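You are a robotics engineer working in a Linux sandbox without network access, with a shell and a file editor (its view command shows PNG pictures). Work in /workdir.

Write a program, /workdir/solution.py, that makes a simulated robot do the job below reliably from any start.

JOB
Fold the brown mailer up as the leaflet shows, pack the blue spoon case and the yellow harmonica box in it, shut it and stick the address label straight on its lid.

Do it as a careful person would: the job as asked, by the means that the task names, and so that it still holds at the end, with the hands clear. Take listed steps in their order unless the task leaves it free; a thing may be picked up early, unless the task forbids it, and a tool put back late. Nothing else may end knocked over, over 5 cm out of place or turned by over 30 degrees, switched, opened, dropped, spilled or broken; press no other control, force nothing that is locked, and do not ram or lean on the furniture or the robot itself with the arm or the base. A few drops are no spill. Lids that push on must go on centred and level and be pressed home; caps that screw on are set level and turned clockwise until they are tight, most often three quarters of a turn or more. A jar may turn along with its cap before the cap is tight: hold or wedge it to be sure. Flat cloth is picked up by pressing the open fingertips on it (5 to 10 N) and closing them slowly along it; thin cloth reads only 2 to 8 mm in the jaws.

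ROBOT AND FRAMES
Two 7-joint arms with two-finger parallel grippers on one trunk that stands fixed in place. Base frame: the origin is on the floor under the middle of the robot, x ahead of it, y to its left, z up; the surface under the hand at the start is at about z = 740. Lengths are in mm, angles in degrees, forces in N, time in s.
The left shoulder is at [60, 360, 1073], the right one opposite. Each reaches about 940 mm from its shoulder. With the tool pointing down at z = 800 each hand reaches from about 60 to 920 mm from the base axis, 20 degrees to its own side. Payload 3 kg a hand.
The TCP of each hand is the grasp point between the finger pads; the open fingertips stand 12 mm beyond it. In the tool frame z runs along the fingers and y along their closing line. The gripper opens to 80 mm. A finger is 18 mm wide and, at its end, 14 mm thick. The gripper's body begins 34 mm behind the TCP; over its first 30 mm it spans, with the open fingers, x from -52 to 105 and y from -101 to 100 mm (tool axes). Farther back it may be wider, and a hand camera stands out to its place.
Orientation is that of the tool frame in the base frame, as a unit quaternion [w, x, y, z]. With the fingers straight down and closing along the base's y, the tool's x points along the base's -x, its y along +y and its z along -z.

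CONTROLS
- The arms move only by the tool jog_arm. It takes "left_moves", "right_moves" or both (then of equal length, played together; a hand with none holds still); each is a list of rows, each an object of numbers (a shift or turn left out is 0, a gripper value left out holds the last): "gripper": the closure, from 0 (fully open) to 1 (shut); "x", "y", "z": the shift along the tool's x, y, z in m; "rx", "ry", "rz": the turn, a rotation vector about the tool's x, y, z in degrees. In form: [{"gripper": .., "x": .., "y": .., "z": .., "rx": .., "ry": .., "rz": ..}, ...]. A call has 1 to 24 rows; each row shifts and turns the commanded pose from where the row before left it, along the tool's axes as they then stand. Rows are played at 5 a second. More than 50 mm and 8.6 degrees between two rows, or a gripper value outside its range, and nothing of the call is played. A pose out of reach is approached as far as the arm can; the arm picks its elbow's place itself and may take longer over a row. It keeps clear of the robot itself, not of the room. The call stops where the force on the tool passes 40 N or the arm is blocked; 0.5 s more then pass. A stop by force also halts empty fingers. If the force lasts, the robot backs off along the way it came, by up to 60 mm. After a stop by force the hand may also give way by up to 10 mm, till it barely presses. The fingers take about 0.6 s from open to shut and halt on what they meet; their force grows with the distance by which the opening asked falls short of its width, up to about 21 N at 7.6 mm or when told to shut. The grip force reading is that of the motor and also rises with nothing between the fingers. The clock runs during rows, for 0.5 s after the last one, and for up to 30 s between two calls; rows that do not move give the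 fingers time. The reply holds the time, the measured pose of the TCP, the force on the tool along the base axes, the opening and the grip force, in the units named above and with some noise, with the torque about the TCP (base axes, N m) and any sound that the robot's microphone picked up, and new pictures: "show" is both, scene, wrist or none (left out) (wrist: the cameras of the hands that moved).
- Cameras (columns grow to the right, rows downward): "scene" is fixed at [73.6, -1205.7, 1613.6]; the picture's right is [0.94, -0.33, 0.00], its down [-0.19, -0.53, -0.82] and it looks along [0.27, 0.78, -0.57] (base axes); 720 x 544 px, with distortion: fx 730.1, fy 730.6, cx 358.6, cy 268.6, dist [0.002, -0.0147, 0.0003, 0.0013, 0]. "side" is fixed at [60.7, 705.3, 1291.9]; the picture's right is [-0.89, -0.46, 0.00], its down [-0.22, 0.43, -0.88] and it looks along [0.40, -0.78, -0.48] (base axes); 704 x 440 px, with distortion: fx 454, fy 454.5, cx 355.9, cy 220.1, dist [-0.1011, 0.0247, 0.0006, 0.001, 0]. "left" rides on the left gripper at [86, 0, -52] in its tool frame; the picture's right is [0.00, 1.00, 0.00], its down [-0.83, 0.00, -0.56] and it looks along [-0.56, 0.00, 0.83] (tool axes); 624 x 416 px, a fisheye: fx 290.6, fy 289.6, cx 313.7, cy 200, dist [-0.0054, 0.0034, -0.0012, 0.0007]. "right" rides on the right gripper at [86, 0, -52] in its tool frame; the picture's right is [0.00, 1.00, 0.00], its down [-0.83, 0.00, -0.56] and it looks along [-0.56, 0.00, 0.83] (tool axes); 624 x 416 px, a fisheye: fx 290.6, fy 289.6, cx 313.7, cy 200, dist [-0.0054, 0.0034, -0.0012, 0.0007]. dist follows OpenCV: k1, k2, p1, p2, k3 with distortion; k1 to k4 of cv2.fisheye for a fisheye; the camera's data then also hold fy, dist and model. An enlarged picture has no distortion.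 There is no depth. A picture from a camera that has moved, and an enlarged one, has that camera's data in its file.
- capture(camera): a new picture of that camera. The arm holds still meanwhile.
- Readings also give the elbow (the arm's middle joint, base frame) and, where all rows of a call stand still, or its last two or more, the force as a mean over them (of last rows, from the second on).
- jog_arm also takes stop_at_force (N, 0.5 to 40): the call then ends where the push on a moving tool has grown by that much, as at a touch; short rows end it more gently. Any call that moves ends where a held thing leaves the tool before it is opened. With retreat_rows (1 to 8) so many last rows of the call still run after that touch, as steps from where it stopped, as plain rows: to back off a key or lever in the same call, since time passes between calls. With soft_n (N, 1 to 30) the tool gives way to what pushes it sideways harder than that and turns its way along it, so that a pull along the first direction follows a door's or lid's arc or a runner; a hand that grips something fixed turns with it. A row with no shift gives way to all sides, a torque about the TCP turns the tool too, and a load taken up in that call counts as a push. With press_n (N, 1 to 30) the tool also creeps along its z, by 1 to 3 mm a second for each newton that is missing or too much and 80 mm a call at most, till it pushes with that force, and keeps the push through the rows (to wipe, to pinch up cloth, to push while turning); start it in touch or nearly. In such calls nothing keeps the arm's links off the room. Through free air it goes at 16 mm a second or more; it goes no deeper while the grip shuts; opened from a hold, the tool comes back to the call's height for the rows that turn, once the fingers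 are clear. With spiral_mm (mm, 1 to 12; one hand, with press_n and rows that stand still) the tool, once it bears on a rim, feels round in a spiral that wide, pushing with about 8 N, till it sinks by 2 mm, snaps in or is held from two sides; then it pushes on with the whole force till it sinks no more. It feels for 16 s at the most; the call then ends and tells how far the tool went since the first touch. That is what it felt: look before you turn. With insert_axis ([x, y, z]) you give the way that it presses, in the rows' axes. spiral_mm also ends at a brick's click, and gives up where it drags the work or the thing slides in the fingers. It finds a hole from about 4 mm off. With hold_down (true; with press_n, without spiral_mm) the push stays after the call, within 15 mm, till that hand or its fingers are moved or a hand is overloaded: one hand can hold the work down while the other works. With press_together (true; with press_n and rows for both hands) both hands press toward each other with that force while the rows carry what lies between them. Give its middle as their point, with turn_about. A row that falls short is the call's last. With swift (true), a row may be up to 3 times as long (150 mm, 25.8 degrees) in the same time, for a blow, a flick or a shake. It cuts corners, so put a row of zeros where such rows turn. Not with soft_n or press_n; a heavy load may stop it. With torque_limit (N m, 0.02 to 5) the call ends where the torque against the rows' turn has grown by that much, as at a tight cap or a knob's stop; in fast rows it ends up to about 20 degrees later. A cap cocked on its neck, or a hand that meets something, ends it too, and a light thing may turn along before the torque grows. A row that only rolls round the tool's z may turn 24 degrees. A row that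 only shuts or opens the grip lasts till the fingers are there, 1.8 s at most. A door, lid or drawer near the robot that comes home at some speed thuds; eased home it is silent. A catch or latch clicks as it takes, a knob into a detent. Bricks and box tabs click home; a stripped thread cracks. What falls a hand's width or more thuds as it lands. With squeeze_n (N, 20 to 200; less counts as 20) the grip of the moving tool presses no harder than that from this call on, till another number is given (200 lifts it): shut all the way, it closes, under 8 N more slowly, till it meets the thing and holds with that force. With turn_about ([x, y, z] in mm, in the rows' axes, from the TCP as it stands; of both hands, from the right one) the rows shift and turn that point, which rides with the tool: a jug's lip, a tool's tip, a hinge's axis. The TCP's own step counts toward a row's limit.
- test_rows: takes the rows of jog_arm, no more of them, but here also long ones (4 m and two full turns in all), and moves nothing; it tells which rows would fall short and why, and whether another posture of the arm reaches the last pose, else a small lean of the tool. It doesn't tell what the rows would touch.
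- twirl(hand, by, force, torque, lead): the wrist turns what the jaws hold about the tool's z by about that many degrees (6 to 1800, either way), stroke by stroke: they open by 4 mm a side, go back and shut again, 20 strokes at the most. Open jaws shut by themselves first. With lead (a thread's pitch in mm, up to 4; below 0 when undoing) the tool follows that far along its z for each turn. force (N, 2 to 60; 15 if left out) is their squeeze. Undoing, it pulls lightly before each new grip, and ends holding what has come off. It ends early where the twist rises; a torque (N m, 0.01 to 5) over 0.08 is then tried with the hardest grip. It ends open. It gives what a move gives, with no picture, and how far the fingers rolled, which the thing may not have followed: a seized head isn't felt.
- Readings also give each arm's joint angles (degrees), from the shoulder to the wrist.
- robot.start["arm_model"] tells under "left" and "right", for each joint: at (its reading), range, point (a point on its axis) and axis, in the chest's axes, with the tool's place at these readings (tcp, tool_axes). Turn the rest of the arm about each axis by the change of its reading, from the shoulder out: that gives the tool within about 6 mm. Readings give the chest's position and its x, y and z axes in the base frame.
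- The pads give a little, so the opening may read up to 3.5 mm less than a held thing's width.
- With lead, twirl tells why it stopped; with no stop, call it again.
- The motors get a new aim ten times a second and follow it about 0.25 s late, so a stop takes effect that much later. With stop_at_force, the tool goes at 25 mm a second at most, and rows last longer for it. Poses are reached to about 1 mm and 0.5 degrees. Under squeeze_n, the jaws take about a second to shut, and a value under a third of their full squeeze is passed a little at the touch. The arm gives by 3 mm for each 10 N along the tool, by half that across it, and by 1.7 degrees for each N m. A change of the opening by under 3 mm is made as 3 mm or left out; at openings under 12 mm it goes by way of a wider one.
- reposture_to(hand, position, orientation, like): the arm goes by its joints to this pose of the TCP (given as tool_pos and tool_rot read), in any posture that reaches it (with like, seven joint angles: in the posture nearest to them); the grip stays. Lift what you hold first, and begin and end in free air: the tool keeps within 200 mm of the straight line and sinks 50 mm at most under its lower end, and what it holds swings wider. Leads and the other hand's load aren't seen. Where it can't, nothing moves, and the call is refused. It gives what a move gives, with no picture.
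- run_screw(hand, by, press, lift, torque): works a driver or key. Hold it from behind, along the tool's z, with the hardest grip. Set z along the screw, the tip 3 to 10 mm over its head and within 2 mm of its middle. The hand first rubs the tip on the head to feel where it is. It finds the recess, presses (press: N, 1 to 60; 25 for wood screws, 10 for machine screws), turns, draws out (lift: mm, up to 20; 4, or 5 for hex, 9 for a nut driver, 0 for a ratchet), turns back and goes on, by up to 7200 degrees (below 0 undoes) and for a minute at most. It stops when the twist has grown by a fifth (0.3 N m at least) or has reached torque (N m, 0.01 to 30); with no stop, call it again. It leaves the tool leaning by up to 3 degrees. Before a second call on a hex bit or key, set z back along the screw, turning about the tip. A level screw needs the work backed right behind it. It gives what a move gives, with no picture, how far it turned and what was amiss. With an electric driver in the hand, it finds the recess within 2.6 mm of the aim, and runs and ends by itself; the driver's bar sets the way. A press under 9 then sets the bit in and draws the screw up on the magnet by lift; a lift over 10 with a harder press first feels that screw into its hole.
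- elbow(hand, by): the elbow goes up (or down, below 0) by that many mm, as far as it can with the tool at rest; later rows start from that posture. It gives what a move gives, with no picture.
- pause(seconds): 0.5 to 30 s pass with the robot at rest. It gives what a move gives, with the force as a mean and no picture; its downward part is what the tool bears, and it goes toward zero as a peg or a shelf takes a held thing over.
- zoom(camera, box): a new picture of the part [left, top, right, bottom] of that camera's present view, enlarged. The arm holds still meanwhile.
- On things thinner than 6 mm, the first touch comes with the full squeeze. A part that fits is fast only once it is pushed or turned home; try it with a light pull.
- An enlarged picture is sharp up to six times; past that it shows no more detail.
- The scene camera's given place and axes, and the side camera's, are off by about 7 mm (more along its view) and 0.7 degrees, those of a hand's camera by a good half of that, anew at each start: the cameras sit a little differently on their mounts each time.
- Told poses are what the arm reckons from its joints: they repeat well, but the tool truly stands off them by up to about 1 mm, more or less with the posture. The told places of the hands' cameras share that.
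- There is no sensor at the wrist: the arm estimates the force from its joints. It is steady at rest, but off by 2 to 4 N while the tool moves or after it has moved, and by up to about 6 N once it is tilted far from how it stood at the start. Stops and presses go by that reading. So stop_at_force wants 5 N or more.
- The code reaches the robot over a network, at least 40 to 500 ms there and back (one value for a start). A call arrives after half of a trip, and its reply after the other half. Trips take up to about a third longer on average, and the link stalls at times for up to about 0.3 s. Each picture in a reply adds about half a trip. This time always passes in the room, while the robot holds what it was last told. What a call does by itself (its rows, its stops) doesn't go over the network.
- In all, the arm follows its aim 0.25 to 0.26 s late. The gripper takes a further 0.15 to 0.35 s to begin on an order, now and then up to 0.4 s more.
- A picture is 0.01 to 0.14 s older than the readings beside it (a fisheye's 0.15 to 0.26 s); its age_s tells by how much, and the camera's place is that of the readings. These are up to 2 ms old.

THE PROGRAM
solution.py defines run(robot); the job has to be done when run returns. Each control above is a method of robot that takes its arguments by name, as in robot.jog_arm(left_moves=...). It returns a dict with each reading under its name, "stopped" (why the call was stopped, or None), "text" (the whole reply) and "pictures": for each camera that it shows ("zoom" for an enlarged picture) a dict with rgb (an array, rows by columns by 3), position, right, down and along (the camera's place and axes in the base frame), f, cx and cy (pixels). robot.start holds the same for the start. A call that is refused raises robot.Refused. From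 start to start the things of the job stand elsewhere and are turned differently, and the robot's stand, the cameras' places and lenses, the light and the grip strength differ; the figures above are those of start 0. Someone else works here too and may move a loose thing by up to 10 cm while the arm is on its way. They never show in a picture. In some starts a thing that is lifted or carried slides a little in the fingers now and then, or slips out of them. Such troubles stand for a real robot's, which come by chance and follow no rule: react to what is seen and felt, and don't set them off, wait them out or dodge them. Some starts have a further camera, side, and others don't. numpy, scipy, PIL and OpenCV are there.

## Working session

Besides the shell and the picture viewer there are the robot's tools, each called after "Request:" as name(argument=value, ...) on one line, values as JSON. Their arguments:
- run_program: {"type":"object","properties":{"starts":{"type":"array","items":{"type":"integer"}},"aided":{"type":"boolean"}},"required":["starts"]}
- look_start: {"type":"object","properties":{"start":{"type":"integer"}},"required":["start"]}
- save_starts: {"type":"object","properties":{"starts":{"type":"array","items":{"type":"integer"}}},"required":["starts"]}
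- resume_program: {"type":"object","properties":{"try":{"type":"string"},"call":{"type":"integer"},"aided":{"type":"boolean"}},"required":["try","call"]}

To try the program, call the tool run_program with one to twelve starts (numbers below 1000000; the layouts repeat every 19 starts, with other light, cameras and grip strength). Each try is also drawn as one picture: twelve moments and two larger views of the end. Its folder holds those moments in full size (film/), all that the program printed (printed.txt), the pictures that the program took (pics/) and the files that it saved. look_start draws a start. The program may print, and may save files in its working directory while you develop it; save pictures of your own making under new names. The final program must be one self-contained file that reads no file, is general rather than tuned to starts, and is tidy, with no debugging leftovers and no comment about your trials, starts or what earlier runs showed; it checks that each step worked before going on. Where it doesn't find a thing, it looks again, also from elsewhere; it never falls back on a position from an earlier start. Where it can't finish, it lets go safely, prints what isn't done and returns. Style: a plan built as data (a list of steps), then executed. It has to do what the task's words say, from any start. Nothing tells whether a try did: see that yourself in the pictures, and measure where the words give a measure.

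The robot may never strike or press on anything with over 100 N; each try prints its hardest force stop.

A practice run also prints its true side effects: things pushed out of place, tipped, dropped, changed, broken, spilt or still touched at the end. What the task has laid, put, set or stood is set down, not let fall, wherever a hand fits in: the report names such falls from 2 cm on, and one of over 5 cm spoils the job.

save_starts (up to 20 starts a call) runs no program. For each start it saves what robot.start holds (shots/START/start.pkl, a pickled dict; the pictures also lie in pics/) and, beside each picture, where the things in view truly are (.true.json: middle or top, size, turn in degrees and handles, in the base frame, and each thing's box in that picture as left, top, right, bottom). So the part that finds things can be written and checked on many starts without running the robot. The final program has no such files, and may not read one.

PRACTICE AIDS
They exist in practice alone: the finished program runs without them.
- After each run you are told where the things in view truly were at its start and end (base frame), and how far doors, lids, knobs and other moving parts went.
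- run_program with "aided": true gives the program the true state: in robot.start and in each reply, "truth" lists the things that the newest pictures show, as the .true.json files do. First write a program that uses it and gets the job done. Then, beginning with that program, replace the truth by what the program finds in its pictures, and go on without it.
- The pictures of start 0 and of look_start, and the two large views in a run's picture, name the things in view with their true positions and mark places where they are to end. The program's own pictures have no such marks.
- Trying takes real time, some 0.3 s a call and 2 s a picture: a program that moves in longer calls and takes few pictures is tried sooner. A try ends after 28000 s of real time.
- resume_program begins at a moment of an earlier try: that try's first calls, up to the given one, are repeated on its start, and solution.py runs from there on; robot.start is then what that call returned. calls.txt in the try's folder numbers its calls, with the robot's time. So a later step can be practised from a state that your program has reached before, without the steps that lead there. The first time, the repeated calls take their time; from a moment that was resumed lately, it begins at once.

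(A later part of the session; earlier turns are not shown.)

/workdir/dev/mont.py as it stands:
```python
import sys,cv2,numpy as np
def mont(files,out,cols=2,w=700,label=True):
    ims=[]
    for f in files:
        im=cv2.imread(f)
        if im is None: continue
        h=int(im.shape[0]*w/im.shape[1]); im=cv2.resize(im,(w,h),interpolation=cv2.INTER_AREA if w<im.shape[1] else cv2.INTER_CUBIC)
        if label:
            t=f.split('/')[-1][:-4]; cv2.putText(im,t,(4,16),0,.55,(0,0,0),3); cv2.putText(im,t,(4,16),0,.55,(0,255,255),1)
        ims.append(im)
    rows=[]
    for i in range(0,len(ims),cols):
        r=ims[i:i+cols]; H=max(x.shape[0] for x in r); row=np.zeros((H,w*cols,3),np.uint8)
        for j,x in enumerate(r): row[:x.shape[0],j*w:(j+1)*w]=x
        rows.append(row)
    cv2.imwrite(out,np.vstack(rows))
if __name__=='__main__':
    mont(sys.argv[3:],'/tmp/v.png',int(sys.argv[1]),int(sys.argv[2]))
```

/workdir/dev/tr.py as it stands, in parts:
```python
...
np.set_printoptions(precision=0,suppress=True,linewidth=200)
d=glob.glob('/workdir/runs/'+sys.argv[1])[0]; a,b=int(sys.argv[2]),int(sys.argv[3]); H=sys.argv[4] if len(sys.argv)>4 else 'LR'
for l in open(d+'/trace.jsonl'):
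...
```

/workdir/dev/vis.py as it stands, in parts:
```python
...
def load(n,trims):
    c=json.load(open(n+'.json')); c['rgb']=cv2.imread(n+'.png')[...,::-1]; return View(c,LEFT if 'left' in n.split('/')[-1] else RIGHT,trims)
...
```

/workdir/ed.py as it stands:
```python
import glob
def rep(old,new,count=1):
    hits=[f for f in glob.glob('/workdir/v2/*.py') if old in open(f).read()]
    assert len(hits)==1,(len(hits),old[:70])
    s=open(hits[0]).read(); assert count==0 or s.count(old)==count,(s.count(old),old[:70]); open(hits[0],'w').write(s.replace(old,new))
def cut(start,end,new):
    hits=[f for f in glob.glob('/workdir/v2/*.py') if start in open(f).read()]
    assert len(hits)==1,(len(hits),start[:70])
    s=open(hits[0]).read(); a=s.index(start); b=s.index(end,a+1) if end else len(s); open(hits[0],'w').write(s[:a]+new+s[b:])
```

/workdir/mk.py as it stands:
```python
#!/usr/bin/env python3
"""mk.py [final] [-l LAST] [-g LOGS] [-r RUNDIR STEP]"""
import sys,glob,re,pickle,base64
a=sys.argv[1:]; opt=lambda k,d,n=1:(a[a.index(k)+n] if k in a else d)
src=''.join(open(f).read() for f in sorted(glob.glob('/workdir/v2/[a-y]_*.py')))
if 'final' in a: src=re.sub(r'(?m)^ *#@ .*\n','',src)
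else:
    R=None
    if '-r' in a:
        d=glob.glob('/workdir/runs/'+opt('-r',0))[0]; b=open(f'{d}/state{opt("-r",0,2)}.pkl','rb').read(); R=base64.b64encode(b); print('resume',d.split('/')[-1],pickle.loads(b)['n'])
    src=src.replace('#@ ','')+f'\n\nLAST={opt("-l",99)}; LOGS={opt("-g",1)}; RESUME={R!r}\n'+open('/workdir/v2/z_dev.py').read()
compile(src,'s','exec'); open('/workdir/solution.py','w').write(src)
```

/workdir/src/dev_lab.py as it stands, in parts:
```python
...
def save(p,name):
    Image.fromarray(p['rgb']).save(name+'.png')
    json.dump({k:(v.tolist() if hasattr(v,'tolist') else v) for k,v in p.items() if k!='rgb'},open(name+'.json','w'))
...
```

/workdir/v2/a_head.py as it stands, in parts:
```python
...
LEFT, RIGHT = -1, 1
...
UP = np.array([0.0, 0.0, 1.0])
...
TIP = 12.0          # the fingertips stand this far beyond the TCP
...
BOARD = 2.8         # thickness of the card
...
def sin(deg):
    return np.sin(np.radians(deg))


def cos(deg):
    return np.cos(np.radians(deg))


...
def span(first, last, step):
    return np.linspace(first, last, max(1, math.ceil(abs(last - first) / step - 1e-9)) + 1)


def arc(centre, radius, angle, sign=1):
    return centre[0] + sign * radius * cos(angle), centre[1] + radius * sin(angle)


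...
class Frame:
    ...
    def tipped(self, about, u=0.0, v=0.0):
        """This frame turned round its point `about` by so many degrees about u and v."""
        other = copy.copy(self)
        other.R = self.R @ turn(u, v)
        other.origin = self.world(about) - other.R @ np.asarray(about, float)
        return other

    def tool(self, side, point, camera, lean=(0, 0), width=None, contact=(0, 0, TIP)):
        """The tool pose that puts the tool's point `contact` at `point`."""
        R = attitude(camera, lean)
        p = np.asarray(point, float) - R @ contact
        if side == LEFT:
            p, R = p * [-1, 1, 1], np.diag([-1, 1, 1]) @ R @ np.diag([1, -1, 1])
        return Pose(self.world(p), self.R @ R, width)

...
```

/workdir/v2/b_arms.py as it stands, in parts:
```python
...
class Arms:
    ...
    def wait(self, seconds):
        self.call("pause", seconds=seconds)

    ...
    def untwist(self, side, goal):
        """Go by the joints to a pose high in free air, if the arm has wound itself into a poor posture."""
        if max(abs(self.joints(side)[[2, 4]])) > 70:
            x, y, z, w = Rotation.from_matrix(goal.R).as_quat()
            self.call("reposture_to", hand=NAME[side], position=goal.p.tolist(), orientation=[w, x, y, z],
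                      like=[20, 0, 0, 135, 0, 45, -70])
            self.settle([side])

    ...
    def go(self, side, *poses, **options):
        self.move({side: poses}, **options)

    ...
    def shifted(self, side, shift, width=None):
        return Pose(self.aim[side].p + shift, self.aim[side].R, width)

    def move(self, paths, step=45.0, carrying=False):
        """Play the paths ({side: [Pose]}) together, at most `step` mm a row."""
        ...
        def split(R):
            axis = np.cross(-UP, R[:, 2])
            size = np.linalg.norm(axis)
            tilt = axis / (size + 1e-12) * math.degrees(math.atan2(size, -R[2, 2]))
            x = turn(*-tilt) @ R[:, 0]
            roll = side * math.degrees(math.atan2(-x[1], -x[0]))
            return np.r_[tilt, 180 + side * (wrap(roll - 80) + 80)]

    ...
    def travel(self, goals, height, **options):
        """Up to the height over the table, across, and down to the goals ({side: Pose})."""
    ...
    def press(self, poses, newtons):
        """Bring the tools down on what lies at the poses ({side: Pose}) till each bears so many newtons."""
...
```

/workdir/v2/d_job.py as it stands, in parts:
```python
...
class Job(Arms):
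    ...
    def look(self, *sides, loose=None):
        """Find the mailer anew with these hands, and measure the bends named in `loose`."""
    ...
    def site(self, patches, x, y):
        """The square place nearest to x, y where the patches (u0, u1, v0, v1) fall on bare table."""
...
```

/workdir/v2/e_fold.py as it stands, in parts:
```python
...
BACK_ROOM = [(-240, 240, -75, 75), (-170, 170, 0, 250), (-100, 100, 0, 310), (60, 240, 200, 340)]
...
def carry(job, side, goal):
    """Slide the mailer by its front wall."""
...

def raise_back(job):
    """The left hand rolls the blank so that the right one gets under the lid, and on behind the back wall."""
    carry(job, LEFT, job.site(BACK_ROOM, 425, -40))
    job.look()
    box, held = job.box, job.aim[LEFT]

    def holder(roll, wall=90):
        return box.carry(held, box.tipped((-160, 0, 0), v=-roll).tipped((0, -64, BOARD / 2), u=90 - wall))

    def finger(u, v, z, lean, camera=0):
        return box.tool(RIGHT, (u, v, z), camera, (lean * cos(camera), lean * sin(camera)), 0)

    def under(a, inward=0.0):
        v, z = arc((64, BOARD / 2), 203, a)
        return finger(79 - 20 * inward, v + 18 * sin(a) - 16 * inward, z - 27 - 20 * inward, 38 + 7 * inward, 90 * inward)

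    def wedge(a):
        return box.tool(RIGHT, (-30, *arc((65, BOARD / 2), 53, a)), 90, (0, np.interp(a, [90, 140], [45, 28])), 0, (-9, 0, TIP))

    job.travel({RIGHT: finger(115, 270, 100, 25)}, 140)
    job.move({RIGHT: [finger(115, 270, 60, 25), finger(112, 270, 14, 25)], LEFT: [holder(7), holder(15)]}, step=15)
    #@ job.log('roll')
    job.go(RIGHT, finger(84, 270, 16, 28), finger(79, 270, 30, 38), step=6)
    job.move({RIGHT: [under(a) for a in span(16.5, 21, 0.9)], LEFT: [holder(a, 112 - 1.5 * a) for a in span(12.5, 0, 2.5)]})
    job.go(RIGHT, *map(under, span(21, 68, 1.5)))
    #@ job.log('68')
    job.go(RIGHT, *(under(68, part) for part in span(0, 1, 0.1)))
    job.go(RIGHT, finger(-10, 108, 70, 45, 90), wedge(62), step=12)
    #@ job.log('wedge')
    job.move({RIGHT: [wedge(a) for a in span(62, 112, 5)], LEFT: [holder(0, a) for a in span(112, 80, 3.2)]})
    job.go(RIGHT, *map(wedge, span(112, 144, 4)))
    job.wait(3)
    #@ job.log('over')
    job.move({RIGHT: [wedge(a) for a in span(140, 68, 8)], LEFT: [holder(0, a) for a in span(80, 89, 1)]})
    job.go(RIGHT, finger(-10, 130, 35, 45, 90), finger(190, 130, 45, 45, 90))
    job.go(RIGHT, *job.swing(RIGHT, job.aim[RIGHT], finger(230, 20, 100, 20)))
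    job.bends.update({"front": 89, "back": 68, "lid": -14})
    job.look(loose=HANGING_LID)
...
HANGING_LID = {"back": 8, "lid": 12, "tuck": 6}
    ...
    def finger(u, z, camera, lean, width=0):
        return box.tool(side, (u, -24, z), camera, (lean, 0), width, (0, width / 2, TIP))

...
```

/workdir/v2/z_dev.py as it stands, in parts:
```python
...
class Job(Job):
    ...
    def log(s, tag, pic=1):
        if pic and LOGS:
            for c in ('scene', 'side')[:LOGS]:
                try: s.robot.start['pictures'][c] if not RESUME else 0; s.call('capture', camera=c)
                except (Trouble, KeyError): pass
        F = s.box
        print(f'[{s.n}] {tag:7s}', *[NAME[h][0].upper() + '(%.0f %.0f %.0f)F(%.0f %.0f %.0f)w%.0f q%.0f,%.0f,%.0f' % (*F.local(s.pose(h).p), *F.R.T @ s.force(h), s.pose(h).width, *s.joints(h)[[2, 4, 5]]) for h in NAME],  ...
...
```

```bash
cd /workdir && for d in runs/072_*; do echo $d; cat $d/printed.txt | cut -c1-220; done; cat dev/geo.py
```

```text
runs/072_start19
== 0 survey the table (call 0, 0 s)
[14] look    sup 0.93 moved(-0 3|0.0) | box(0 -1 1|0|0) 
      trims [ 0.7  2.6 -0.5  0.1  0.2  0.1] [-1.3  0.1  1.5  0.  -0.3 -0. ]
[14] the spoon case off (-1.6 1.4 11.0|0.2) tilt 0
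[14] the harmonica box off (1.1 -0.5 12.0|0.3) tilt 0
[14] the label off (-1.0 1.6 0.0|0.4) tilt 0
== 1 lay the blank square (call 14, 18 s)
      site [424. -80.] blocked 0
[18] look    sup 0.87 moved(0 -0|0.0) | box(-0 -1 1|0|0) 
[29] look    sup 0.95 moved(20 13|11.2) | box(1 -0 2|0|0) 
[42] look    sup 0.94 moved(3 3|1.8) | box(0 -1 2|0|0) 
== 2 raise the front wall (call 42, 61 s)
[47] down    L(1 -141 12)F(-3 -2 12)w0 q14,-24,18 R(-2 31 18)F(0 -2 13)w60 q14,9,69 box(0 -1 1|0|0) 
[58] load    L(1 -129 13)F(1 -9 0)w0 q15,-23,19 R(-3 35 18)F(-1 4 10)w60 q14,9,69 box(0 2 1|0|0) 
[60] lift    L(0 -113 51)F(1 -7 -2)w0 q18,-20,23 R(-3 36 18)F(-1 8 8)w60 q14,9,69 box(-1 5 1|0|0) fron=39
[65] over    L(1 -38 29)F(-4 -3 22)w0 q-40,-31,4 R(-2 35 18)F(-0 6 10)w60 q14,9,69 box(0 4 1|0|0) rfear=-48 fron=152 lfear=-48
[74] look    sup 0.90 moved(-0 3|0.1) fron~84 lfear~-24 rfear~-25 | box(0 -1 1|0|0) rfear=-22 fron=86 lfear=-22
      shows front 0.58 of 10409
== 3 raise the back wall (call 74, 115 s)
      site [424. -80.] blocked 0
[79] pinch   L(-76 -65 46)F(2 -0 -1)w3 q-19,57,15 R(138 12 243)F(-0 0 -1)w80 q12,5,46 box(0 -2 2|0|0) fron=90
[84] look    sup 0.66 moved(-1 -0|-0.3) | box(2 -1 2|0|0) 
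[88] roll    L(-90 -66 66)F(2 -1 -1)w3 q36,86,2 R(115 270 26)F(-1 -0 -0)w0 q13,28,35 box(-6 -0 37|0|13) lbear=6 fron=87 linne=3 ltop=3 lwall=6 rwing=-9
[93] 68      L(-76 -49 43)F(-4 -4 2)w3 q10,33,36 R(86 157 175)F(4 3 -0)w0 q28,48,41 box(-0 -2 17|1|13) lbear=1 fron=126 back=15 lwall=1 lid=50 rwing=-2
raise the back wall: an arm fell short of its pose
   at ['raise_back:767', 'go:179', 'move:204']
[96] FAILED  L(-76 -53 42)F(-7 -17 5)w3 q10,33,36 R(-29 116 62)F(6 23 16)w0 q29,-4,88 box(-1 -6 1|1|0) fron=114 back=-0 tuck=-5 lid=107
Not done: raise the back wall; turn in the right ears; turn in the left ears; fold the right side; fold the left side
runs/072_start23
== 0 survey the table (call 0, 0 s)
[16] look    sup 0.96 moved(3 1|-0.6) | box(1 -1 1|0|0) 
      trims [ 0.4  1.9  3.5 -0.4 -0.2  0.4] [-2.4 -0.5  5.9  0.4 -0.1  0.6]
[16] the spoon case off (1.1 1.7 11.0|0.4) tilt 0
[16] the harmonica box off (0.5 2.2 12.0|0.2) tilt 0
[16] the label off (-741.7 42.9 0.0|-3.8) tilt 0
== 1 lay the blank square (call 16, 19 s)
      site [460. -68.] blocked 0
[21] look    sup 0.97 moved(1 -0|-0.0) | box(-0 -1 1|0|0) 
[31] look    sup 0.87 moved(27 -10|23.9) | box(1 -1 2|0|0) 
[44] look    sup 0.91 moved(30 11|17.7) | box(0 -1 2|1|0) 
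[57] look    sup 0.98 moved(8 4|4.9) | box(0 -0 1|0|0) 
[69] look    sup 0.97 moved(1 1|0.7) | box(1 -0 2|0|0) 
== 2 raise the front wall (call 69, 94 s)
[73] down    L(2 -140 12)F(2 -0 4)w0 q15,-25,18 R(-2 31 18)F(3 -4 17)w60 q-2,19,76 box(1 -0 1|0|0) 
[80] load    L(1 -128 13)F(2 -10 1)w0 q15,-24,19 R(-2 34 18)F(0 4 12)w60 q-2,19,75 box(0 3 1|0|0) 
[82] lift    L(2 -113 51)F(1 -8 -1)w0 q19,-20,24 R(-2 35 18)F(0 8 12)w60 q-2,19,75 box(0 5 1|0|0) fron=40
[87] over    L(2 -37 30)F(-4 -4 19)w0 q-39,-39,3 R(-2 34 18)F(2 5 11)w60 q-2,19,75 box(1 4 1|0|0) fron=151 rfear=-45 lfear=-45
[95] look    sup 0.95 moved(0 2|0.5) fron~83 | box(1 -0 1|-0|0) fron=85 rfear=-21 lfear=-21
      shows front 0.45 of 10502
== 3 raise the back wall (call 95, 141 s)
      site [424. -68.] blocked 0
[100] pinch   L(-75 -64 48)F(2 -1 -0)w3 q-8,44,14 R(138 14 243)F(0 1 1)w80 q-4,-1,46 box(1 -0 2|-0|0) fron=90
[104] look    sup 0.71 moved(-0 1|-0.1) | box(1 -1 2|0|0) 
[107] roll    L(-88 -65 67)F(0 -0 -1)w3 q13,90,11 R(115 269 26)F(0 1 -1)w0 q-2,44,38 box(-4 -2 37|0|14) fron=88 rwing=-10 lwall=6 ltop=3 lbear=6 linne=3
[112] 68      L(-75 -49 44)F(-2 -1 2)w3 q-1,40,38 R(86 157 174)F(3 3 0)w0 q8,57,42 box(-1 -3 16|1|13) fron=125 lid=49 rwing=-1 lwall=1 back=15 lbear=1
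[115] wedge   L(-76 -50 44)F(-6 -6 3)w3 q-2,39,39 R(-30 111 56)F(5 14 13)w0 q13,10,86 box(-2 -3 1|2|0) fron=114 lid=35 back=55
[119] over    L(-74 -76 47)F(-1 -9 0)w3 q3,43,-6 R(-31 42 47)F(4 13 17)w0 q14,9,57 box(1 -4 1|0|0) fron=80 lid=-37 back=131
[126] look    sup 0.70 moved(1 -1|-0.3) back~65 lid~-6 tuck~3 | box(2 0 2|0|0) fron=89 lid=-7 back=66
      shows back 0.72 of 16986
== 4 turn in the right ears (call 126, 199 s)
      site [520. -68.] blocked 0
[131] look    sup 0.67 moved(-1 0|0.3) back~64 tuck~4 | box(2 1 2|1|0) 
[137] ear     L(-73 -64 48)F(1 1 -0)w3 q-6,35,16 R(67 57 45)F(0 -1 1)w0 q-10,22,25 box(2 1 2|1|0) back=56 rbear=160
[144] ear     L(-73 -65 48)F(-0 1 -1)w3 q-6,35,15 R(69 -32 48)F(1 0 -0)w0 q20,6,12 box(2 1 2|1|0) rfear=158 rbear=92
[149] look    sup 0.58 moved(1 1|-0.1) back~59 lid~-7 tuck~1 | box(1 -0 2|1|0) rfear=91
      shows right back ear 0.72 of 1925
      shows right front ear -0.00 of 770
turn in the right ears: the right front ear is not turned in
   at ['fold_ears:810', 'require:40']
[150] FAILED  L(-74 -66 48)F(0 -1 -1)w3 q-6,35,15 R(137 17 243)F(1 -1 1)w80 q28,0,47 box(1 -0 2|1|0) 
Not done: turn in the right ears; turn in the left ears; fold the right side; fold the left side
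runs/072_start29
== 0 survey the table (call 0, 0 s)
[14] look    sup 0.96 moved(0 3|-0.0) | box(-1 1 1|0|0) 
      trims [ 2.3  0.8  2.9 -0.3 -0.4 -0. ] [ 0.9 -0.6  4.8 -0.2 -0.   0.4]
[14] the spoon case off (-0.8 -0.9 11.0|0.1) tilt 0
[14] the harmonica box off (0.8 -2.8 12.0|0.4) tilt 0
[14] the label off (4.0 -0.9 0.0|0.2) tilt 0
== 1 lay the blank square (call 14, 18 s)
      site [424. -40.] blocked 0
[19] look    sup 0.93 moved(-0 -0|-0.0) | box(-0 1 1|0|0) 
[31] look    sup 0.97 moved(-5 -1|-2.6) | box(-1 -0 1|1|0) 
== 2 raise the front wall (call 31, 44 s)
[35] down    L(1 -139 12)F(-3 -1 12)w0 q6,-16,11 R(-1 32 18)F(4 -1 15)w60 q11,16,69 box(-1 -0 1|1|0) 
[49] load    L(1 -127 13)F(-1 -10 4)w0 q7,-15,12 R(-1 35 19)F(2 6 12)w60 q11,16,69 box(-1 5 1|1|0) 
[51] lift    L(0 -112 51)F(-1 -10 5)w0 q10,-12,18 R(-1 36 19)F(2 8 11)w60 q11,16,69 box(-1 7 1|-0|0) fron=40
[56] over    L(2 -36 27)F(-1 -2 20)w0 q-48,-34,-6 R(-1 34 18)F(3 4 13)w60 q11,16,69 box(-1 5 1|-0|0) lfear=-68 rfear=-68 fron=158
[64] look    sup 0.90 moved(-0 4|-0.3) fron~86 lfear~-37 rfear~-37 | box(-1 -0 1|-0|0) lfear=-34 rfear=-34 fron=89
      shows front 0.37 of 10083
== 3 raise the back wall (call 64, 102 s)
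      site [412. -40.] blocked 0
[69] pinch   L(-75 -65 46)F(-0 -0 2)w3 q-14,60,13 R(140 23 242)F(0 -2 -0)w80 q10,4,46 box(-1 -0 2|-0|0) 
[74] look    sup 0.76 moved(0 1|-0.4) | box(-0 0 2|0|0) 
[77] roll    L(-89 -66 66)F(1 -1 1)w3 q-5,97,16 R(117 270 26)F(3 -1 1)w0 q10,35,31 box(-7 -0 35|0|12) rwing=-5 ltop=3 lbear=3 lwall=5
[82] 68      L(-76 -49 43)F(-3 -2 2)w3 q-14,47,40 R(87 157 174)F(5 1 2)w0 q25,54,37 box(-3 -1 15|2|11) rwing=-2 lid=54 back=13 lwall=1 fron=124
raise the back wall: an arm fell short of its pose
   at ['raise_back:767', 'go:179', 'move:204']
[85] FAILED  L(-76 -52 43)F(-6 -11 5)w3 q-14,47,39 R(-27 116 62)F(9 22 18)w0 q25,2,86 box(-3 -4 2|1|0) tuck=-6 lid=108 back=-0 fron=113
Not done: raise the back wall; turn in the right ears; turn in the left ears; fold the right side; fold the left side
"""offline model of the mailer and the hand: clearances and sketches"""
import sys; sys.path.insert(0,'/workdir/dev')
exec(open('/workdir/src/a_motion.py').read()); exec(open('/workdir/src/b_frame.py').read())
from scipy.spatial import ConvexHull
np.set_printoptions(precision=1, suppress=True, linewidth=170)
def rect(a,b,c,d): return [(a,c),(b,c),(b,d),(a,d)]
PAN={'base':(None,None,rect(-103,103,-64,64)),
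 'fw':('base',('v',-64,-1),rect(-100,100,-122.5,-64)),'bw':('base',('v',64,1),rect(-100,100,64,123)),
 'lid':('bw',('v',123,1),rect(-92,92,123,247.7)),
 'tuck':('lid',('v',247.7,1),[(-88,247.7),(88,247.7),(88,278),(82,294),(66,300),(-66,300),(-82,294),(-88,278)])}
for n,s in (('r',1),('l',-1)):
    m=lambda P,t=1:[(s*a,t*b) for a,b in P]
    ear=[(100,66),(160,66),(160,105),(136,121),(100,121)]
    PAN[n+'fe']=('fw',('u',100*s,s),m(ear,-1)); PAN[n+'be']=('bw',('u',100*s,s),m(ear))
    PAN[n+'ow']=('base',('u',103.3*s,s),m(rect(103.3,162.3,-66,66))); PAN[n+'top']=(n+'ow',('u',162.3*s,s),m(rect(162.3,169.1,-61,61)))
    PAN[n+'iw']=(n+'top',('u',169.1*s,s),m([(169.1,-61),(226,-59),(226,-45),(229.5,-45),(229.5,-22),(226,-22),(226,22),(229.5,22),(229.5,45),(226,45),(226,59),(169.1,61)]))
    PAN[n+'wing']=('lid',('u',92*s,s),m([(92,241),(142,223),(142,182),(137,170),(126,150),(112,133),(92,126)]))
def fill(P,st=3):
    P=np.array(P,float); g=np.stack(np.meshgrid(np.arange(P[:,0].min(),P[:,0].max(),st),np.arange(P[:,1].min(),P[:,1].max(),st)),-1).reshape(-1,2)
    g=[p for p in g if cv2.pointPolygonTest(P.astype(np.float32),(float(p[0]),float(p[1])),False)>=0]
    e=[a+(b-a)*t for a,b in zip(P,np.roll(P,-1,0)) for t in np.linspace(0,1,int(np.linalg.norm(b-a)/2)+2)]
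    return np.c_[np.array(g+e),np.full(len(g)+len(e),1.4)]
PTS={k:fill(v[2]) for k,v in PAN.items()}
def frames(ang,B=None):
    T={'base':(np.eye(3),np.zeros(3)) if B is None else B}
    for k,(par,h,_) in PAN.items():
        if par is None: continue
        a=ang.get(k,0)*h[2]; R=turn(x=a) if h[0]=='v' else turn(y=-a); o=np.array([0,h[1],1.4] if h[0]=='v' else [h[1],0,1.4])
        Rp,tp=T[par]; T[k]=(Rp@R,tp+Rp@(o-R@o))
    return T
def cloud(ang,B=None):
    T=frames(ang,B); return {k:PTS[k]@T[k][0].T+T[k][1] for k in PAN}
def parts(w):
    box=lambda rows:np.array([(x,y,z) for z,xs,ys in rows for x in xs for y in ys],float)
    ring=lambda c,r,zs:np.array([(c[0]+r*cos(a),c[1]+r*sin(a),z) for a in range(0,360,30) for z in zs])
    P={}
    for n,s in (('f+',1),('f-',-1)):
        P[n]=box([(12,(-9,9),(s*w/2,s*(w/2+14))),(-18,(-10,10),(s*w/2,s*(w/2+26))),(-34,(-10.5,10.5),(s*w/2,s*(w/2+26)))])
    P['body']=box([(-34,(-20,20),(-100,100)),(-60,(-25,25),(-102,102)),(-88,(-32,32),(-102,102)),(-100,(-32,32),(-95,95))])
    c=np.array([(x,y,z) for x in(-16,16) for y in(-16,16) for z in (-16,16)])@turn(y=-34).T+[88,0,-55]
    P['cam']=c; P['arm']=box([(-62,(78,92),(-7,7)),(-105,(28,42),(-7,7))])
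    P['l7']=ring((0,0),45,(-100,-160)); P['bump']=ring((50,0),26,(-110,-140)); P['l6']=ring((0,0),50,(-160,-270))
    return P
_H={}
def hulls(w):
    w=round(w)
    if w not in _H: _H[w]={k:(v,ConvexHull(v).equations) for k,v in parts(w).items()}
    return _H[w]
F0=Frame(0,0,0); F0.origin=np.zeros(3)
def gaps(pose,ang,B=None,extra={},below=8):
    out=[]; C={**cloud(ang,B),**extra}
    for n,(V,E) in hulls(pose.width).items():
        z=(V@pose.R.T+pose.p)[:,2].min()
        if z<below: out.append((round(z),n,'table'))
        for k,P in C.items():
            d=((P-pose.p)@pose.R@E[:,:3].T+E[:,3]).max(1).min()-1.4
            if d<below: out.append((round(d),n,k))
    return sorted(out)
def say(tag,*a,**k): print(tag,' '.join(f'{n}/{p}:{d}' for d,n,p in gaps(*a,**k)))
def sketch(states,out='/tmp/v.png',views=((0,90),(0,0),(90,0)),s=.8,ctr=(0,30,70),size=330):
    rows=[]
    for poses,ang,B in states:
        r=[]
        for az,el in views:
            V=turn(z=az)@turn(x=-el); im=np.full((size,size,3),255,np.uint8)
            pr=lambda P:(((P-ctr)@V)[:,[0,2]]*[s,-s]+size/2).astype(np.int32)
            T=frames(ang,B)
            cv2.polylines(im,[pr(np.array([(-300,-300,0),(300,-300,0),(300,300,0),(-300,300,0)]))],True,(0,160,0))
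            for k in PAN: cv2.polylines(im,[pr(np.c_[np.array(PAN[k][2]),np.full(len(PAN[k][2]),1.4)]@T[k][0].T+T[k][1])],True,(20,90,170),1,cv2.LINE_AA)
            for p in poses:
                for n,v in parts(p.width).items(): cv2.polylines(im,[cv2.convexHull(pr(v@p.R.T+p.p))],True,(200,0,0) if n[0]=='f' else (90,90,90),1,cv2.LINE_AA)
            cv2.rectangle(im,(0,0),(size-1,size-1),(0,0,0)); r.append(im)
        rows.append(np.vstack(r))
    cv2.imwrite(out,np.hstack(rows))
ramp=np.interp
def gap_to(pose,P,names=('f+','f-')):
    H=hulls(pose.width); L=(P-pose.p)@pose.R
    return min((L@H[n][1][:,:3].T+H[n][1][:,3]).max(1).min() for n in names)-1.4
def contact(panel,at,ang,cam,lean,w=0,B=None,tip=(0,0,TIP),sign=-1):
    """tip centre so that the fingers just touch the panel from its outside, near its point `at`"""
    T=frames(ang,B)[panel]; p=T[0]@[*at,1.4]+T[1]; n=sign*T[0][:,2]; P=PTS[panel]@T[0].T+T[1]
    d=60.
    for i in range(60):
        pose=F0.tool(p+n*d,cam,lean,w,tip); g=gap_to(pose,P)
        if g<.1: break
        d-=max(g*.8,.1)
    return p+n*d,pose
```

```bash
cd /workdir && python3 - <<'E'
from ed import *
cut("    def wedge(a):","    job.travel({RIGHT: finger(115, 270, 100, 25)}", '''    def wedge(a, gap=0):
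        radius, lean = np.interp(a, [8, 50], [58, 53]), np.interp(a, [20, 60, 90, 140], [22, 45, 45, 28])
        return box.tool(RIGHT, (-30, *arc((65, BOARD / 2), radius + gap, a)), 90, (0, lean), 0, (-9, 0, TIP))

''')
cut("    job.go(RIGHT, finger(-10, 108, 70, 45, 90), wedge(62), step=12)","    job.move({RIGHT: [wedge(a) for a in span(62, 112, 5)]", '''    job.go(RIGHT, finger(0, 150, 70, 35, 90), wedge(7, 14), step=12)
    #@ job.log('behind')
    job.go(RIGHT, wedge(8), step=2)
    #@ job.log('touch')
    job.go(RIGHT, *map(wedge, span(8, 30, 3)))
    #@ job.log('30')
    job.go(RIGHT, *map(wedge, span(30, 62, 3)))
    #@ job.log('wedge')
''')
E
./mk.py -l 3 -g 2 -r 072_start29 3
```

```text
resume 072_start29 64
```

Request:
resume_program(try="072_start29", call=64, aided=true)

```text
start 29: the program ran to its end; ended at 176 s after 45 calls; force stops 0; side effects: sold box front is still touched; picture: runs/073_start29/film.png
truly, at the start (base frame, mm): brown mailer middle [423.0, 21.0, 741.0], turned -108.0 degrees; blue spoon case middle [384.0, 392.0, 756.0], turned -146.0 degrees; brown mailer inside top [426.0, 20.0, 743.0], turned -108.0 degrees; yellow harmonica box middle [429.0, 317.0, 757.0], turned -153.0 degrees; address label middle [398.0, -409.0, 815.0], turned -118.0 degrees; brown mailer right lid wing middle [566.0, -145.0, 741.0], turned to 0.0 degrees (shut 90.0, open 0.0); brown mailer tuck flap middle [683.0, -63.0, 741.0], turned to -0.0 degrees (shut 90.0, open 0.0); brown mailer lid middle [599.0, -36.0, 741.0], turned to 0.0 degrees (shut 90.0, open 0.0); brown mailer left inner wall middle [484.0, 210.0, 741.0], turned to 0.0 degrees (shut 90.0, open 0.0); sold tray middle [407.0, 354.0, 745.0], turned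 -149.0 degrees; brown mailer right back ear middle [471.0, -129.0, 741.0], turned to 0.0 degrees (shut 90.0, open 0.0); mailer leaflet middle [856.0, -1.0, 873.0], turned -94.0 degrees; brown mailer left wall top middle [474.0, 179.0, 741.0], turned to 0.0 degrees (shut 90.0, open 0.0); brown mailer back wall middle [512.0, -7.0, 741.0], turned to -0.0 degrees (shut 90.0, open 0.0); brown mailer left back ear middle [550.0, 115.0, 741.0], turned to 0.0 degrees (shut 90.0, open 0.0); brown mailer left outer wall middle [464.0, 148.0, 741.0], turned to 0.0 degrees (shut 90.0, open 0.0)
truly, at the end (base frame, mm): brown mailer middle [413.0, -40.0, 742.0], turned -90.0 degrees; blue spoon case middle [384.0, 392.0, 756.0], turned -146.0 degrees; brown mailer inside top [417.0, -40.0, 743.0], turned -90.0 degrees; yellow harmonica box middle [429.0, 317.0, 757.0], turned -153.0 degrees; address label middle [398.0, -409.0, 815.0], turned -118.0 degrees; brown mailer left front ear middle [332.0, 84.0, 769.0], turned to -34.3 degrees (shut 90.0, open 0.0); brown mailer front wall middle [348.0, -40.0, 771.0], turned to 88.8 degrees (shut 90.0, open 0.0); brown mailer left outer wall middle [413.0, 93.0, 742.0], turned to 0.2 degrees (shut 90.0, open 0.0); brown mailer left wall top middle [413.0, 126.0, 742.0], turned to 1.2 degrees (shut 90.0, open 0.0); brown mailer left inner wall middle [413.0, 159.0, 743.0], turned to 1.2 degrees (shut 90.0, open 0.0); brown mailer left back ear middle [488.0, 89.0, 767.0], turned to 0.4 degrees (shut 90.0, open 0.0); brown mailer back wall middle [489.0, -40.0, 769.0], turned to 65.4 degrees (shut 90.0, open 0.0); brown mailer right lid wing middle [531.0, -153.0, 852.0], turned to -1.2 degrees (shut 90.0, open 0.0); brown mailer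 tuck flap middle [570.0, -39.0, 929.0], turned to 0.6 degrees (shut 90.0, open 0.0); brown mailer left lid wing middle [530.0, 74.0, 852.0], turned to 1.2 degrees (shut 90.0, open 0.0); brown mailer right front ear middle [332.0, -163.0, 770.0], turned to -34.4 degrees (shut 90.0, open 0.0)
truly, parts that move: brown mailer right lid wing turns from 90 (shut) to 0 (open) degrees: 0 at the start, -4.3 to 0.1 on the way, -1.2 at the end; brown mailer tuck flap turns from 90 (shut) to 0 (open) degrees: -0 at the start, -0 to 1.3 on the way, 0.6 at the end; brown mailer lid turns from 90 (shut) to 0 (open) degrees: 0 at the start, -36.4 to 97.3 on the way, -2.8 at the end; brown mailer left inner wall turns from 90 (shut) to 0 (open) degrees: 0 at the start, 0 to 2.2 on the way, 1.2 at the end; brown mailer right back ear turns from 90 (shut) to 0 (open) degrees: 0 at the start, 0 to 0 on the way, 0 at the end; brown mailer left wall top turns from 90 (shut) to 0 (open) degrees: 0 at the start, 0 to 2.6 on the way, 1.2 at the end; brown mailer back wall turns from 90 (shut) to 0 (open) degrees: -0 at the start, -0.1 to 130 on the way, 65.4 at the end; brown mailer left back ear turns from 90 (shut) to 0 (open) degrees: 0 at the start, 0 to 2.8 on the way, 0.4 at the end
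== 3 raise the back wall (call 64, 103 s)
      site [412. -40.] blocked 0
[69] pinch   L(-74 -64 46)F(-0 -0 2)w3 q-14,60,13 R(140 23 242)F(1 -2 -1)w80 q10,4,46 box(-1 1 2|-0|0) 
[74] look    sup 0.76 moved(-0 1|-0.2) | box(-1 0 2|0|0) 
[78] roll    L(-89 -65 66)F(0 0 1)w3 q-5,96,16 R(117 269 26)F(2 -1 1)w0 q10,35,31 box(-8 0 36|0|12) rwing=-4 lwall=4
[84] 68      L(-76 -48 43)F(-2 -2 0)w3 q-14,47,40 R(88 158 174)F(5 1 2)w0 q25,54,37 box(-3 -1 15|1|11) rwing=-2 lid=54 back=13 lwall=1 fron=123
[88] behind  L(-75 -49 43)F(1 -1 0)w3 q-14,46,40 R(-31 149 19)F(1 2 2)w0 q22,-6,58 box(-1 -1 2|0|0) lid=87 back=6 fron=112
[91] touch   L(-75 -48 43)F(1 -1 0)w3 q-14,46,40 R(-31 136 19)F(2 4 1)w0 q22,-6,56 box(-1 -1 2|0|0) lid=97
[94] 30      L(-75 -50 42)F(1 -6 2)w3 q-14,46,40 R(-30 130 38)F(2 8 1)w0 q24,-4,64 box(-1 -5 9|-1|7) lid=86 fron=120
[97] wedge   L(-75 -56 40)F(-2 -17 0)w4 q-14,46,41 R(-28 114 56)F(4 19 4)w0 q26,1,84 box(1 -18 17|-2|14) lid=63 fron=135
[102] over    L(-75 -76 46)F(-2 -11 8)w3 q17,79,-10 R(-32 41 47)F(1 8 13)w0 q28,-1,55 box(0 -7 1|-1|0) lid=-36 back=130 fron=81
[109] look    sup 0.58 moved(-0 -0|0.0) back~64 lid~-2 tuck~1 | box(1 1 2|0|0) lid=-3 back=65 fron=89
      shows back 0.56 of 17163
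The mailer is folded, packed, shut and labelled.
```

```bash
cd /workdir && ls runs/073_start29/pics | head -50; python3 dev/mont.py 3 560 $(ls runs/073_start29/pics/*side.png | tail -7 | head -6)
```

```text
080_right.json
080_right.png
092_right.json
092_right.png
096_scene.json
096_scene.png
097_side.json
097_side.png
103_scene.json
103_scene.png
104_side.json
104_side.png
108_scene.json
108_scene.png
109_side.json
109_side.png
111_scene.json
111_scene.png
112_side.json
112_side.png
114_scene.json
114_scene.png
115_side.json
115_side.png
117_scene.json
117_scene.png
118_side.json
118_side.png
123_scene.json
123_scene.png
124_side.json
124_side.png
132_right.json
132_right.png
```

View /tmp/v.png

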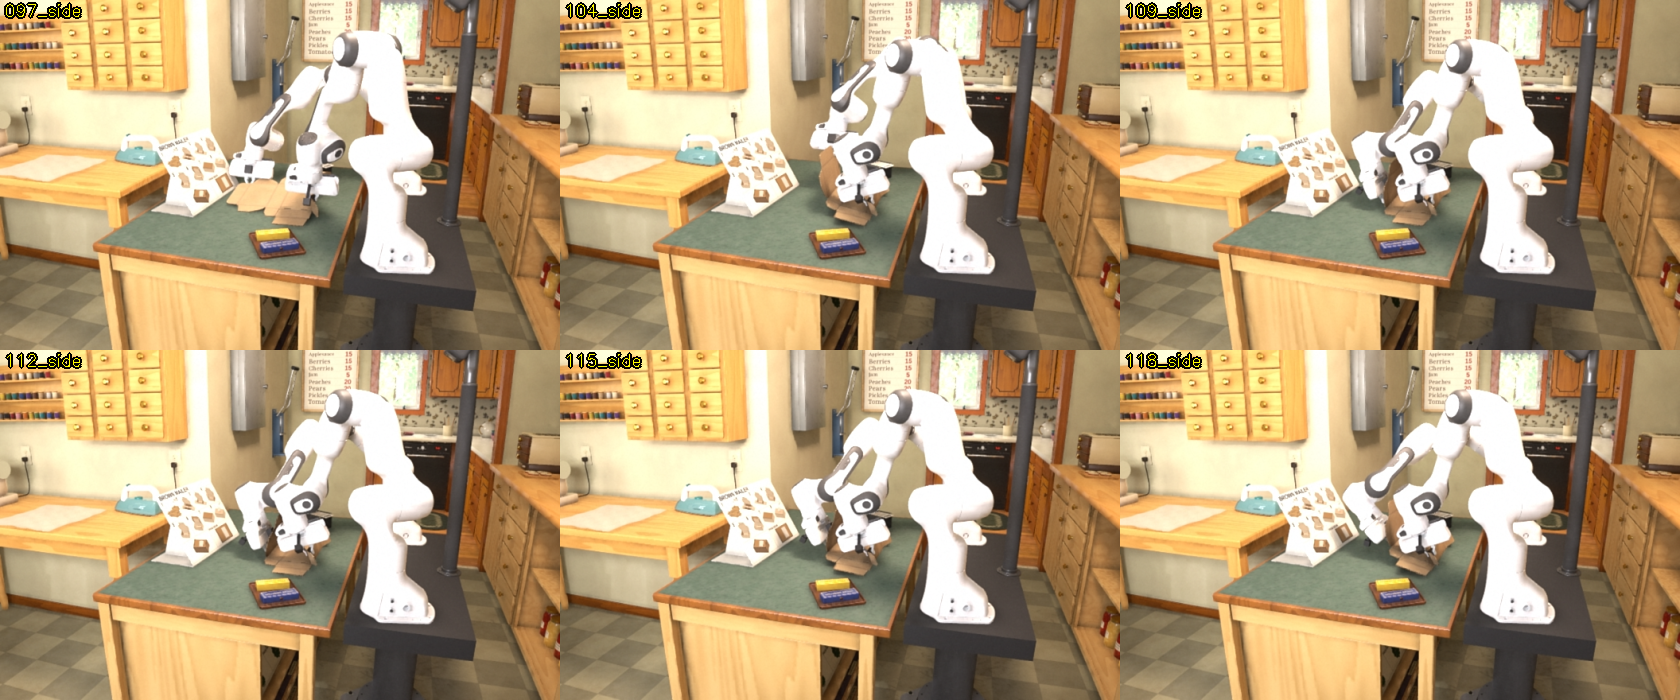

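```bash
cd /workdir && python3 - <<'E'
from ed import *
cut("def raise_back(job):","    job.move({RIGHT: [wedge(a) for a in span(62, 112, 5)]", '''def crease_back(job):
    """The right hand holds the back wall on the table while the left one swings the floor up by its front wall."""
    carry(job, LEFT, job.site(BACK_ROOM, 425, -40))
    job.look()
    box, held = job.box, job.aim[LEFT]
    hold = box.tool(RIGHT, (55, 92, BOARD), 90, (0, 16), 40, (9, 0, TIP))

    def lifted(a):
        return box.carry(held, box.tipped((0, 64, BOARD / 2), u=-a).tipped((0, -64, BOARD / 2), u=a / 6))

    job.travel({RIGHT: hold._replace(p=hold.p + 20 * UP)}, 140)
    job.press({RIGHT: hold}, 12)
    #@ job.log('held')
    job.go(LEFT, *map(lifted, span(0, 66, 4)))
    job.wait(3)
    #@ job.log('lifted')
    job.go(LEFT, *map(lifted, span(66, 40, 4)))
    job.go(RIGHT, job.shifted(RIGHT, 8 * UP), step=3)
    job.go(RIGHT, job.shifted(RIGHT, box.R @ (60, 0, 40)), job.shifted(RIGHT, box.R @ (200, 0, 100)))
    job.go(LEFT, *map(lifted, span(40, 0, 4)))
    job.bends.update({"front": 89, "back": 34, "lid": -6})
    job.look(loose=HANGING_LID)


def raise_back(job):
    """The right hand lifts the lid, gets behind the back wall and folds it far over."""
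    crease_back(job)
    box, held = job.box, job.aim[LEFT]

    def holder(roll, wall=90):
        return box.carry(held, box.tipped((-160, 0, 0), v=-roll).tipped((0, -64, BOARD / 2), u=90 - wall))

    def finger(u, v, z, lean, camera=0):
        return box.tool(RIGHT, (u, v, z), camera, (lean * cos(camera), lean * sin(camera)), 0)

    def under(a, inward=0.0):
        v, z = arc((64, BOARD / 2), 203, a)
        return finger(79 - 20 * inward, v + 18 * sin(a) - 16 * inward, z - 27 - 20 * inward, 38 + 7 * inward, 90 * inward)

    def wedge(a, gap=0):
        lean = np.interp(a, [28, 60, 90, 140], [33, 45, 45, 28])
        return box.tool(RIGHT, (-30, *arc((65, BOARD / 2), 53 + gap, a)), 90, (0, lean), 0, (-9, 0, TIP))

    job.travel({RIGHT: finger(130, 262, 50, 38)}, 190)
    job.go(RIGHT, under(22), step=8)
    #@ job.log('under')
    job.move({RIGHT: [under(a) for a in span(22, 68, 2)], LEFT: [holder(0, a) for a in span(90, 112, 2)]})
    #@ job.log('68')
    job.go(RIGHT, *(under(68, part) for part in span(0, 1, 0.1)))
    job.go(RIGHT, finger(0, 150, 70, 40, 90), finger(-30, 135, 24, 33, 90), step=12)
    #@ job.log('behind')
    job.go(RIGHT, wedge(28), step=4)
    #@ job.log('touch')
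    job.go(RIGHT, *map(wedge, span(28, 62, 3)))
    #@ job.log('wedge')
''')
E
./mk.py -l 3 -g 1 -r 072_start29 3
```

```text
resume 072_start29 64
```

Request:
resume_program(try="072_start29", call=64, aided=true)

```text
start 29: the program ran to its end; ended at 196 s after 50 calls; force stops 0; side effects: sold box front is still touched; picture: runs/074_start29/film.png
truly, at the start (base frame, mm): brown mailer middle [423.0, 21.0, 741.0], turned -108.0 degrees; blue spoon case middle [384.0, 392.0, 756.0], turned -146.0 degrees; brown mailer inside top [426.0, 20.0, 743.0], turned -108.0 degrees; yellow harmonica box middle [429.0, 317.0, 757.0], turned -153.0 degrees; address label middle [398.0, -409.0, 815.0], turned -118.0 degrees; brown mailer right lid wing middle [566.0, -145.0, 741.0], turned to 0.0 degrees (shut 90.0, open 0.0); brown mailer tuck flap middle [683.0, -63.0, 741.0], turned to -0.0 degrees (shut 90.0, open 0.0); brown mailer lid middle [599.0, -36.0, 741.0], turned to 0.0 degrees (shut 90.0, open 0.0); brown mailer left inner wall middle [484.0, 210.0, 741.0], turned to 0.0 degrees (shut 90.0, open 0.0); sold tray middle [407.0, 354.0, 745.0], turned -149.0 degrees; brown mailer right back ear middle [471.0, -129.0, 741.0], turned to 0.0 degrees (shut 90.0, open 0.0); mailer leaflet middle [856.0, -1.0, 873.0], turned -94.0 degrees; brown mailer left wall top middle [474.0, 179.0, 741.0], turned to 0.0 degrees (shut 90.0, open 0.0); brown mailer back wall middle [512.0, -7.0, 741.0], turned to -0.0 degrees (shut 90.0, open 0.0); brown mailer left back ear middle [550.0, 115.0, 741.0], turned to 0.0 degrees (shut 90.0, open 0.0); brown mailer left outer wall middle [464.0, 148.0, 741.0], turned to 0.0 degrees (shut 90.0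, open 0.0)
truly, at the end (base frame, mm): brown mailer middle [414.0, -39.0, 742.0], turned -90.0 degrees; blue spoon case middle [384.0, 392.0, 756.0], turned -146.0 degrees; brown mailer inside top [418.0, -39.0, 743.0], turned -90.0 degrees; yellow harmonica box middle [429.0, 317.0, 757.0], turned -153.0 degrees; address label middle [398.0, -409.0, 815.0], turned -118.0 degrees; brown mailer left front ear middle [332.0, 84.0, 769.0], turned to -34.3 degrees (shut 90.0, open 0.0); brown mailer front wall middle [349.0, -40.0, 771.0], turned to 88.9 degrees (shut 90.0, open 0.0); brown mailer left outer wall middle [413.0, 94.0, 742.0], turned to 0.7 degrees (shut 90.0, open 0.0); brown mailer left wall top middle [413.0, 126.0, 742.0], turned to 0.1 degrees (shut 90.0, open 0.0); brown mailer left inner wall middle [413.0, 159.0, 743.0], turned to -0.0 degrees (shut 90.0, open 0.0); brown mailer left back ear middle [498.0, 89.0, 760.0], turned to 0.7 degrees (shut 90.0, open 0.0); brown mailer back wall middle [500.0, -39.0, 761.0], turned to 40.1 degrees (shut 90.0, open 0.0); brown mailer right lid wing middle [562.0, -153.0, 831.0], turned to 1.4 degrees (shut 90.0, open 0.0); brown mailer right front ear middle [333.0, -163.0, 770.0], turned to -34.3 degrees (shut 90.0, open 0.0); brown mailer left lid wing middle [561.0, 75.0, 830.0], turned to -0.3 degrees (shut 90.0, open 0.0); brown mailer right outer wall middle [414.0, -172.0, 742.0], turned to 0.7 degrees (shut 90.0, open 0.0)
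truly, parts that move: brown mailer right lid wing turns from 90 (shut) to 0 (open) degrees: 0 at the start, -0.2 to 1.4 on the way, 1.4 at the end; brown mailer tuck flap turns from 90 (shut) to 0 (open) degrees: -0 at the start, -14.7 to 5.5 on the way, -14.7 at the end; brown mailer lid turns from 90 (shut) to 0 (open) degrees: 0 at the start, -0.4 to 30.5 on the way, 13.3 at the end; brown mailer left inner wall turns from 90 (shut) to 0 (open) degrees: 0 at the start, 0 to 0 on the way, -0 at the end; brown mailer right back ear turns from 90 (shut) to 0 (open) degrees: 0 at the start, 0 to 0.4 on the way, 0.4 at the end; brown mailer left wall top turns from 90 (shut) to 0 (open) degrees: 0 at the start, 0 to 0.1 on the way, 0.1 at the end; brown mailer back wall turns from 90 (shut) to 0 (open) degrees: -0 at the start, -0 to 85.8 on the way, 40.1 at the end; brown mailer left back ear turns from 90 (shut) to 0 (open) degrees: 0 at the start, 0 to 0.7 on the way, 0.7 at the end
== 3 raise the back wall (call 64, 103 s)
      site [412. -40.] blocked 0
[69] pinch   L(-74 -64 46)F(-0 -0 2)w3 q-14,58,13 R(139 23 242)F(2 -2 -1)w80 q10,4,46 box(-1 1 2|-0|0) 
[74] look    sup 0.76 moved(-2 1|-0.1) | box(1 -0 2|0|0) 
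[79] held    L(-73 -65 46)F(1 0 0)w3 q-12,61,10 R(55 87 17)F(3 -4 12)w40 q10,3,39 box(1 -0 2|0|0) 
[82] lifted  L(-74 48 144)F(-2 -0 2)w3 q-22,40,99 R(54 88 18)F(3 -1 11)w40 q10,3,39 box(0 39 60|0|65) back=65 fron=80
[90] look    sup 0.53 moved(0 -1|0.4) back~27 lid~1 tuck~1 | box(0 1 2|-0|0) back=28 fron=90
[94] under   L(-75 -64 46)F(0 -1 3)w3 q-12,60,10 R(86 260 60)F(2 -1 1)w0 q13,52,38 box(0 1 2|-0|0) 
[96] 68      L(-75 -46 43)F(-1 -1 3)w3 q-17,48,41 R(87 158 173)F(4 -0 1)w0 q16,57,39 box(0 1 5|1|3) lid=6 back=60 fron=115
  TEXT[98] the right wrist leant on something, up to 9 N
[99] behind  L(-75 -47 43)F(-0 -3 4)w3 q-17,48,41 R(-31 144 36)F(3 3 -1)w0 q18,2,73 box(0 1 1|1|0) lid=25 back=47
  TEXT[100] the right wrist leant on something, up to 11 N
[101] touch   L(-75 -48 43)F(-2 -6 4)w3 q-17,48,41 R(-30 133 37)F(2 11 2)w0 q17,4,72 box(0 -1 1|1|0) tuck=-15 lid=30
  TEXT[102] the right forearm leant on something, up to 12 N
[103] wedge   L(-74 -46 43)F(1 -2 3)w3 q-17,48,41 R(-31 106 51)F(2 2 0)w0 q19,7,84 box(0 1 6|-0|4) lid=20 back=58
[107] over    L(-75 -76 46)F(-2 -15 10)w4 q1,81,-4 R(-29 45 45)F(3 17 7)w0 q20,6,55 box(2 -19 29|-2|25) lid=1 back=86
[114] look    sup 0.60 moved(0 1|-0.4) back~40 lid~12 tuck~3 | box(0 1 2|0|0) lid=13 back=40 fron=89
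      shows back 0.14 of 17128
The mailer is folded, packed, shut and labelled.
```

```bash
cd /workdir && cat > dev/crop.py <<'E'
import sys,json,glob,numpy as np,cv2
from PIL import Image
# crop.py RUN camera first last [half] [x y z]
d=glob.glob('/workdir/runs/'+sys.argv[1])[0]; cam=sys.argv[2]; a,b=int(sys.argv[3]),int(sys.argv[4]); h=int(sys.argv[5]) if len(sys.argv)>5 else 110
P=np.array([float(x) for x in sys.argv[6:9]]) if len(sys.argv)>6 else np.array([480,-40,850.])
fs=sorted(glob.glob(f'{d}/pics/*_{cam}.png'))[a:b if b else None]; ims=[]
for f in fs:
    j=json.load(open(f[:-3]+'json')); q=P-j['position']; x,y,z=[q@j[k] for k in('right','down','along')]; c=(j['cx']+j['f']*x/z,j['cy']+j['f']*y/z)
    im=np.array(Image.open(f).convert('RGB').crop((int(c[0]-h),int(c[1]-h),int(c[0]+h),int(c[1]+h))).resize((440,440),Image.LANCZOS)); cv2.putText(im,f.split('/')[-1][:3],(4,16),0,.55,(255,0,0),2); ims.append(im)
while len(ims)%4: ims.append(ims[0]*0)
Image.fromarray(np.vstack([np.hstack(ims[i:i+4]) for i in range(0,len(ims),4)])).save('/tmp/v.png')
E
python3 dev/crop.py 074_start29 scene 0 0 120
```

```text
(no output)
```

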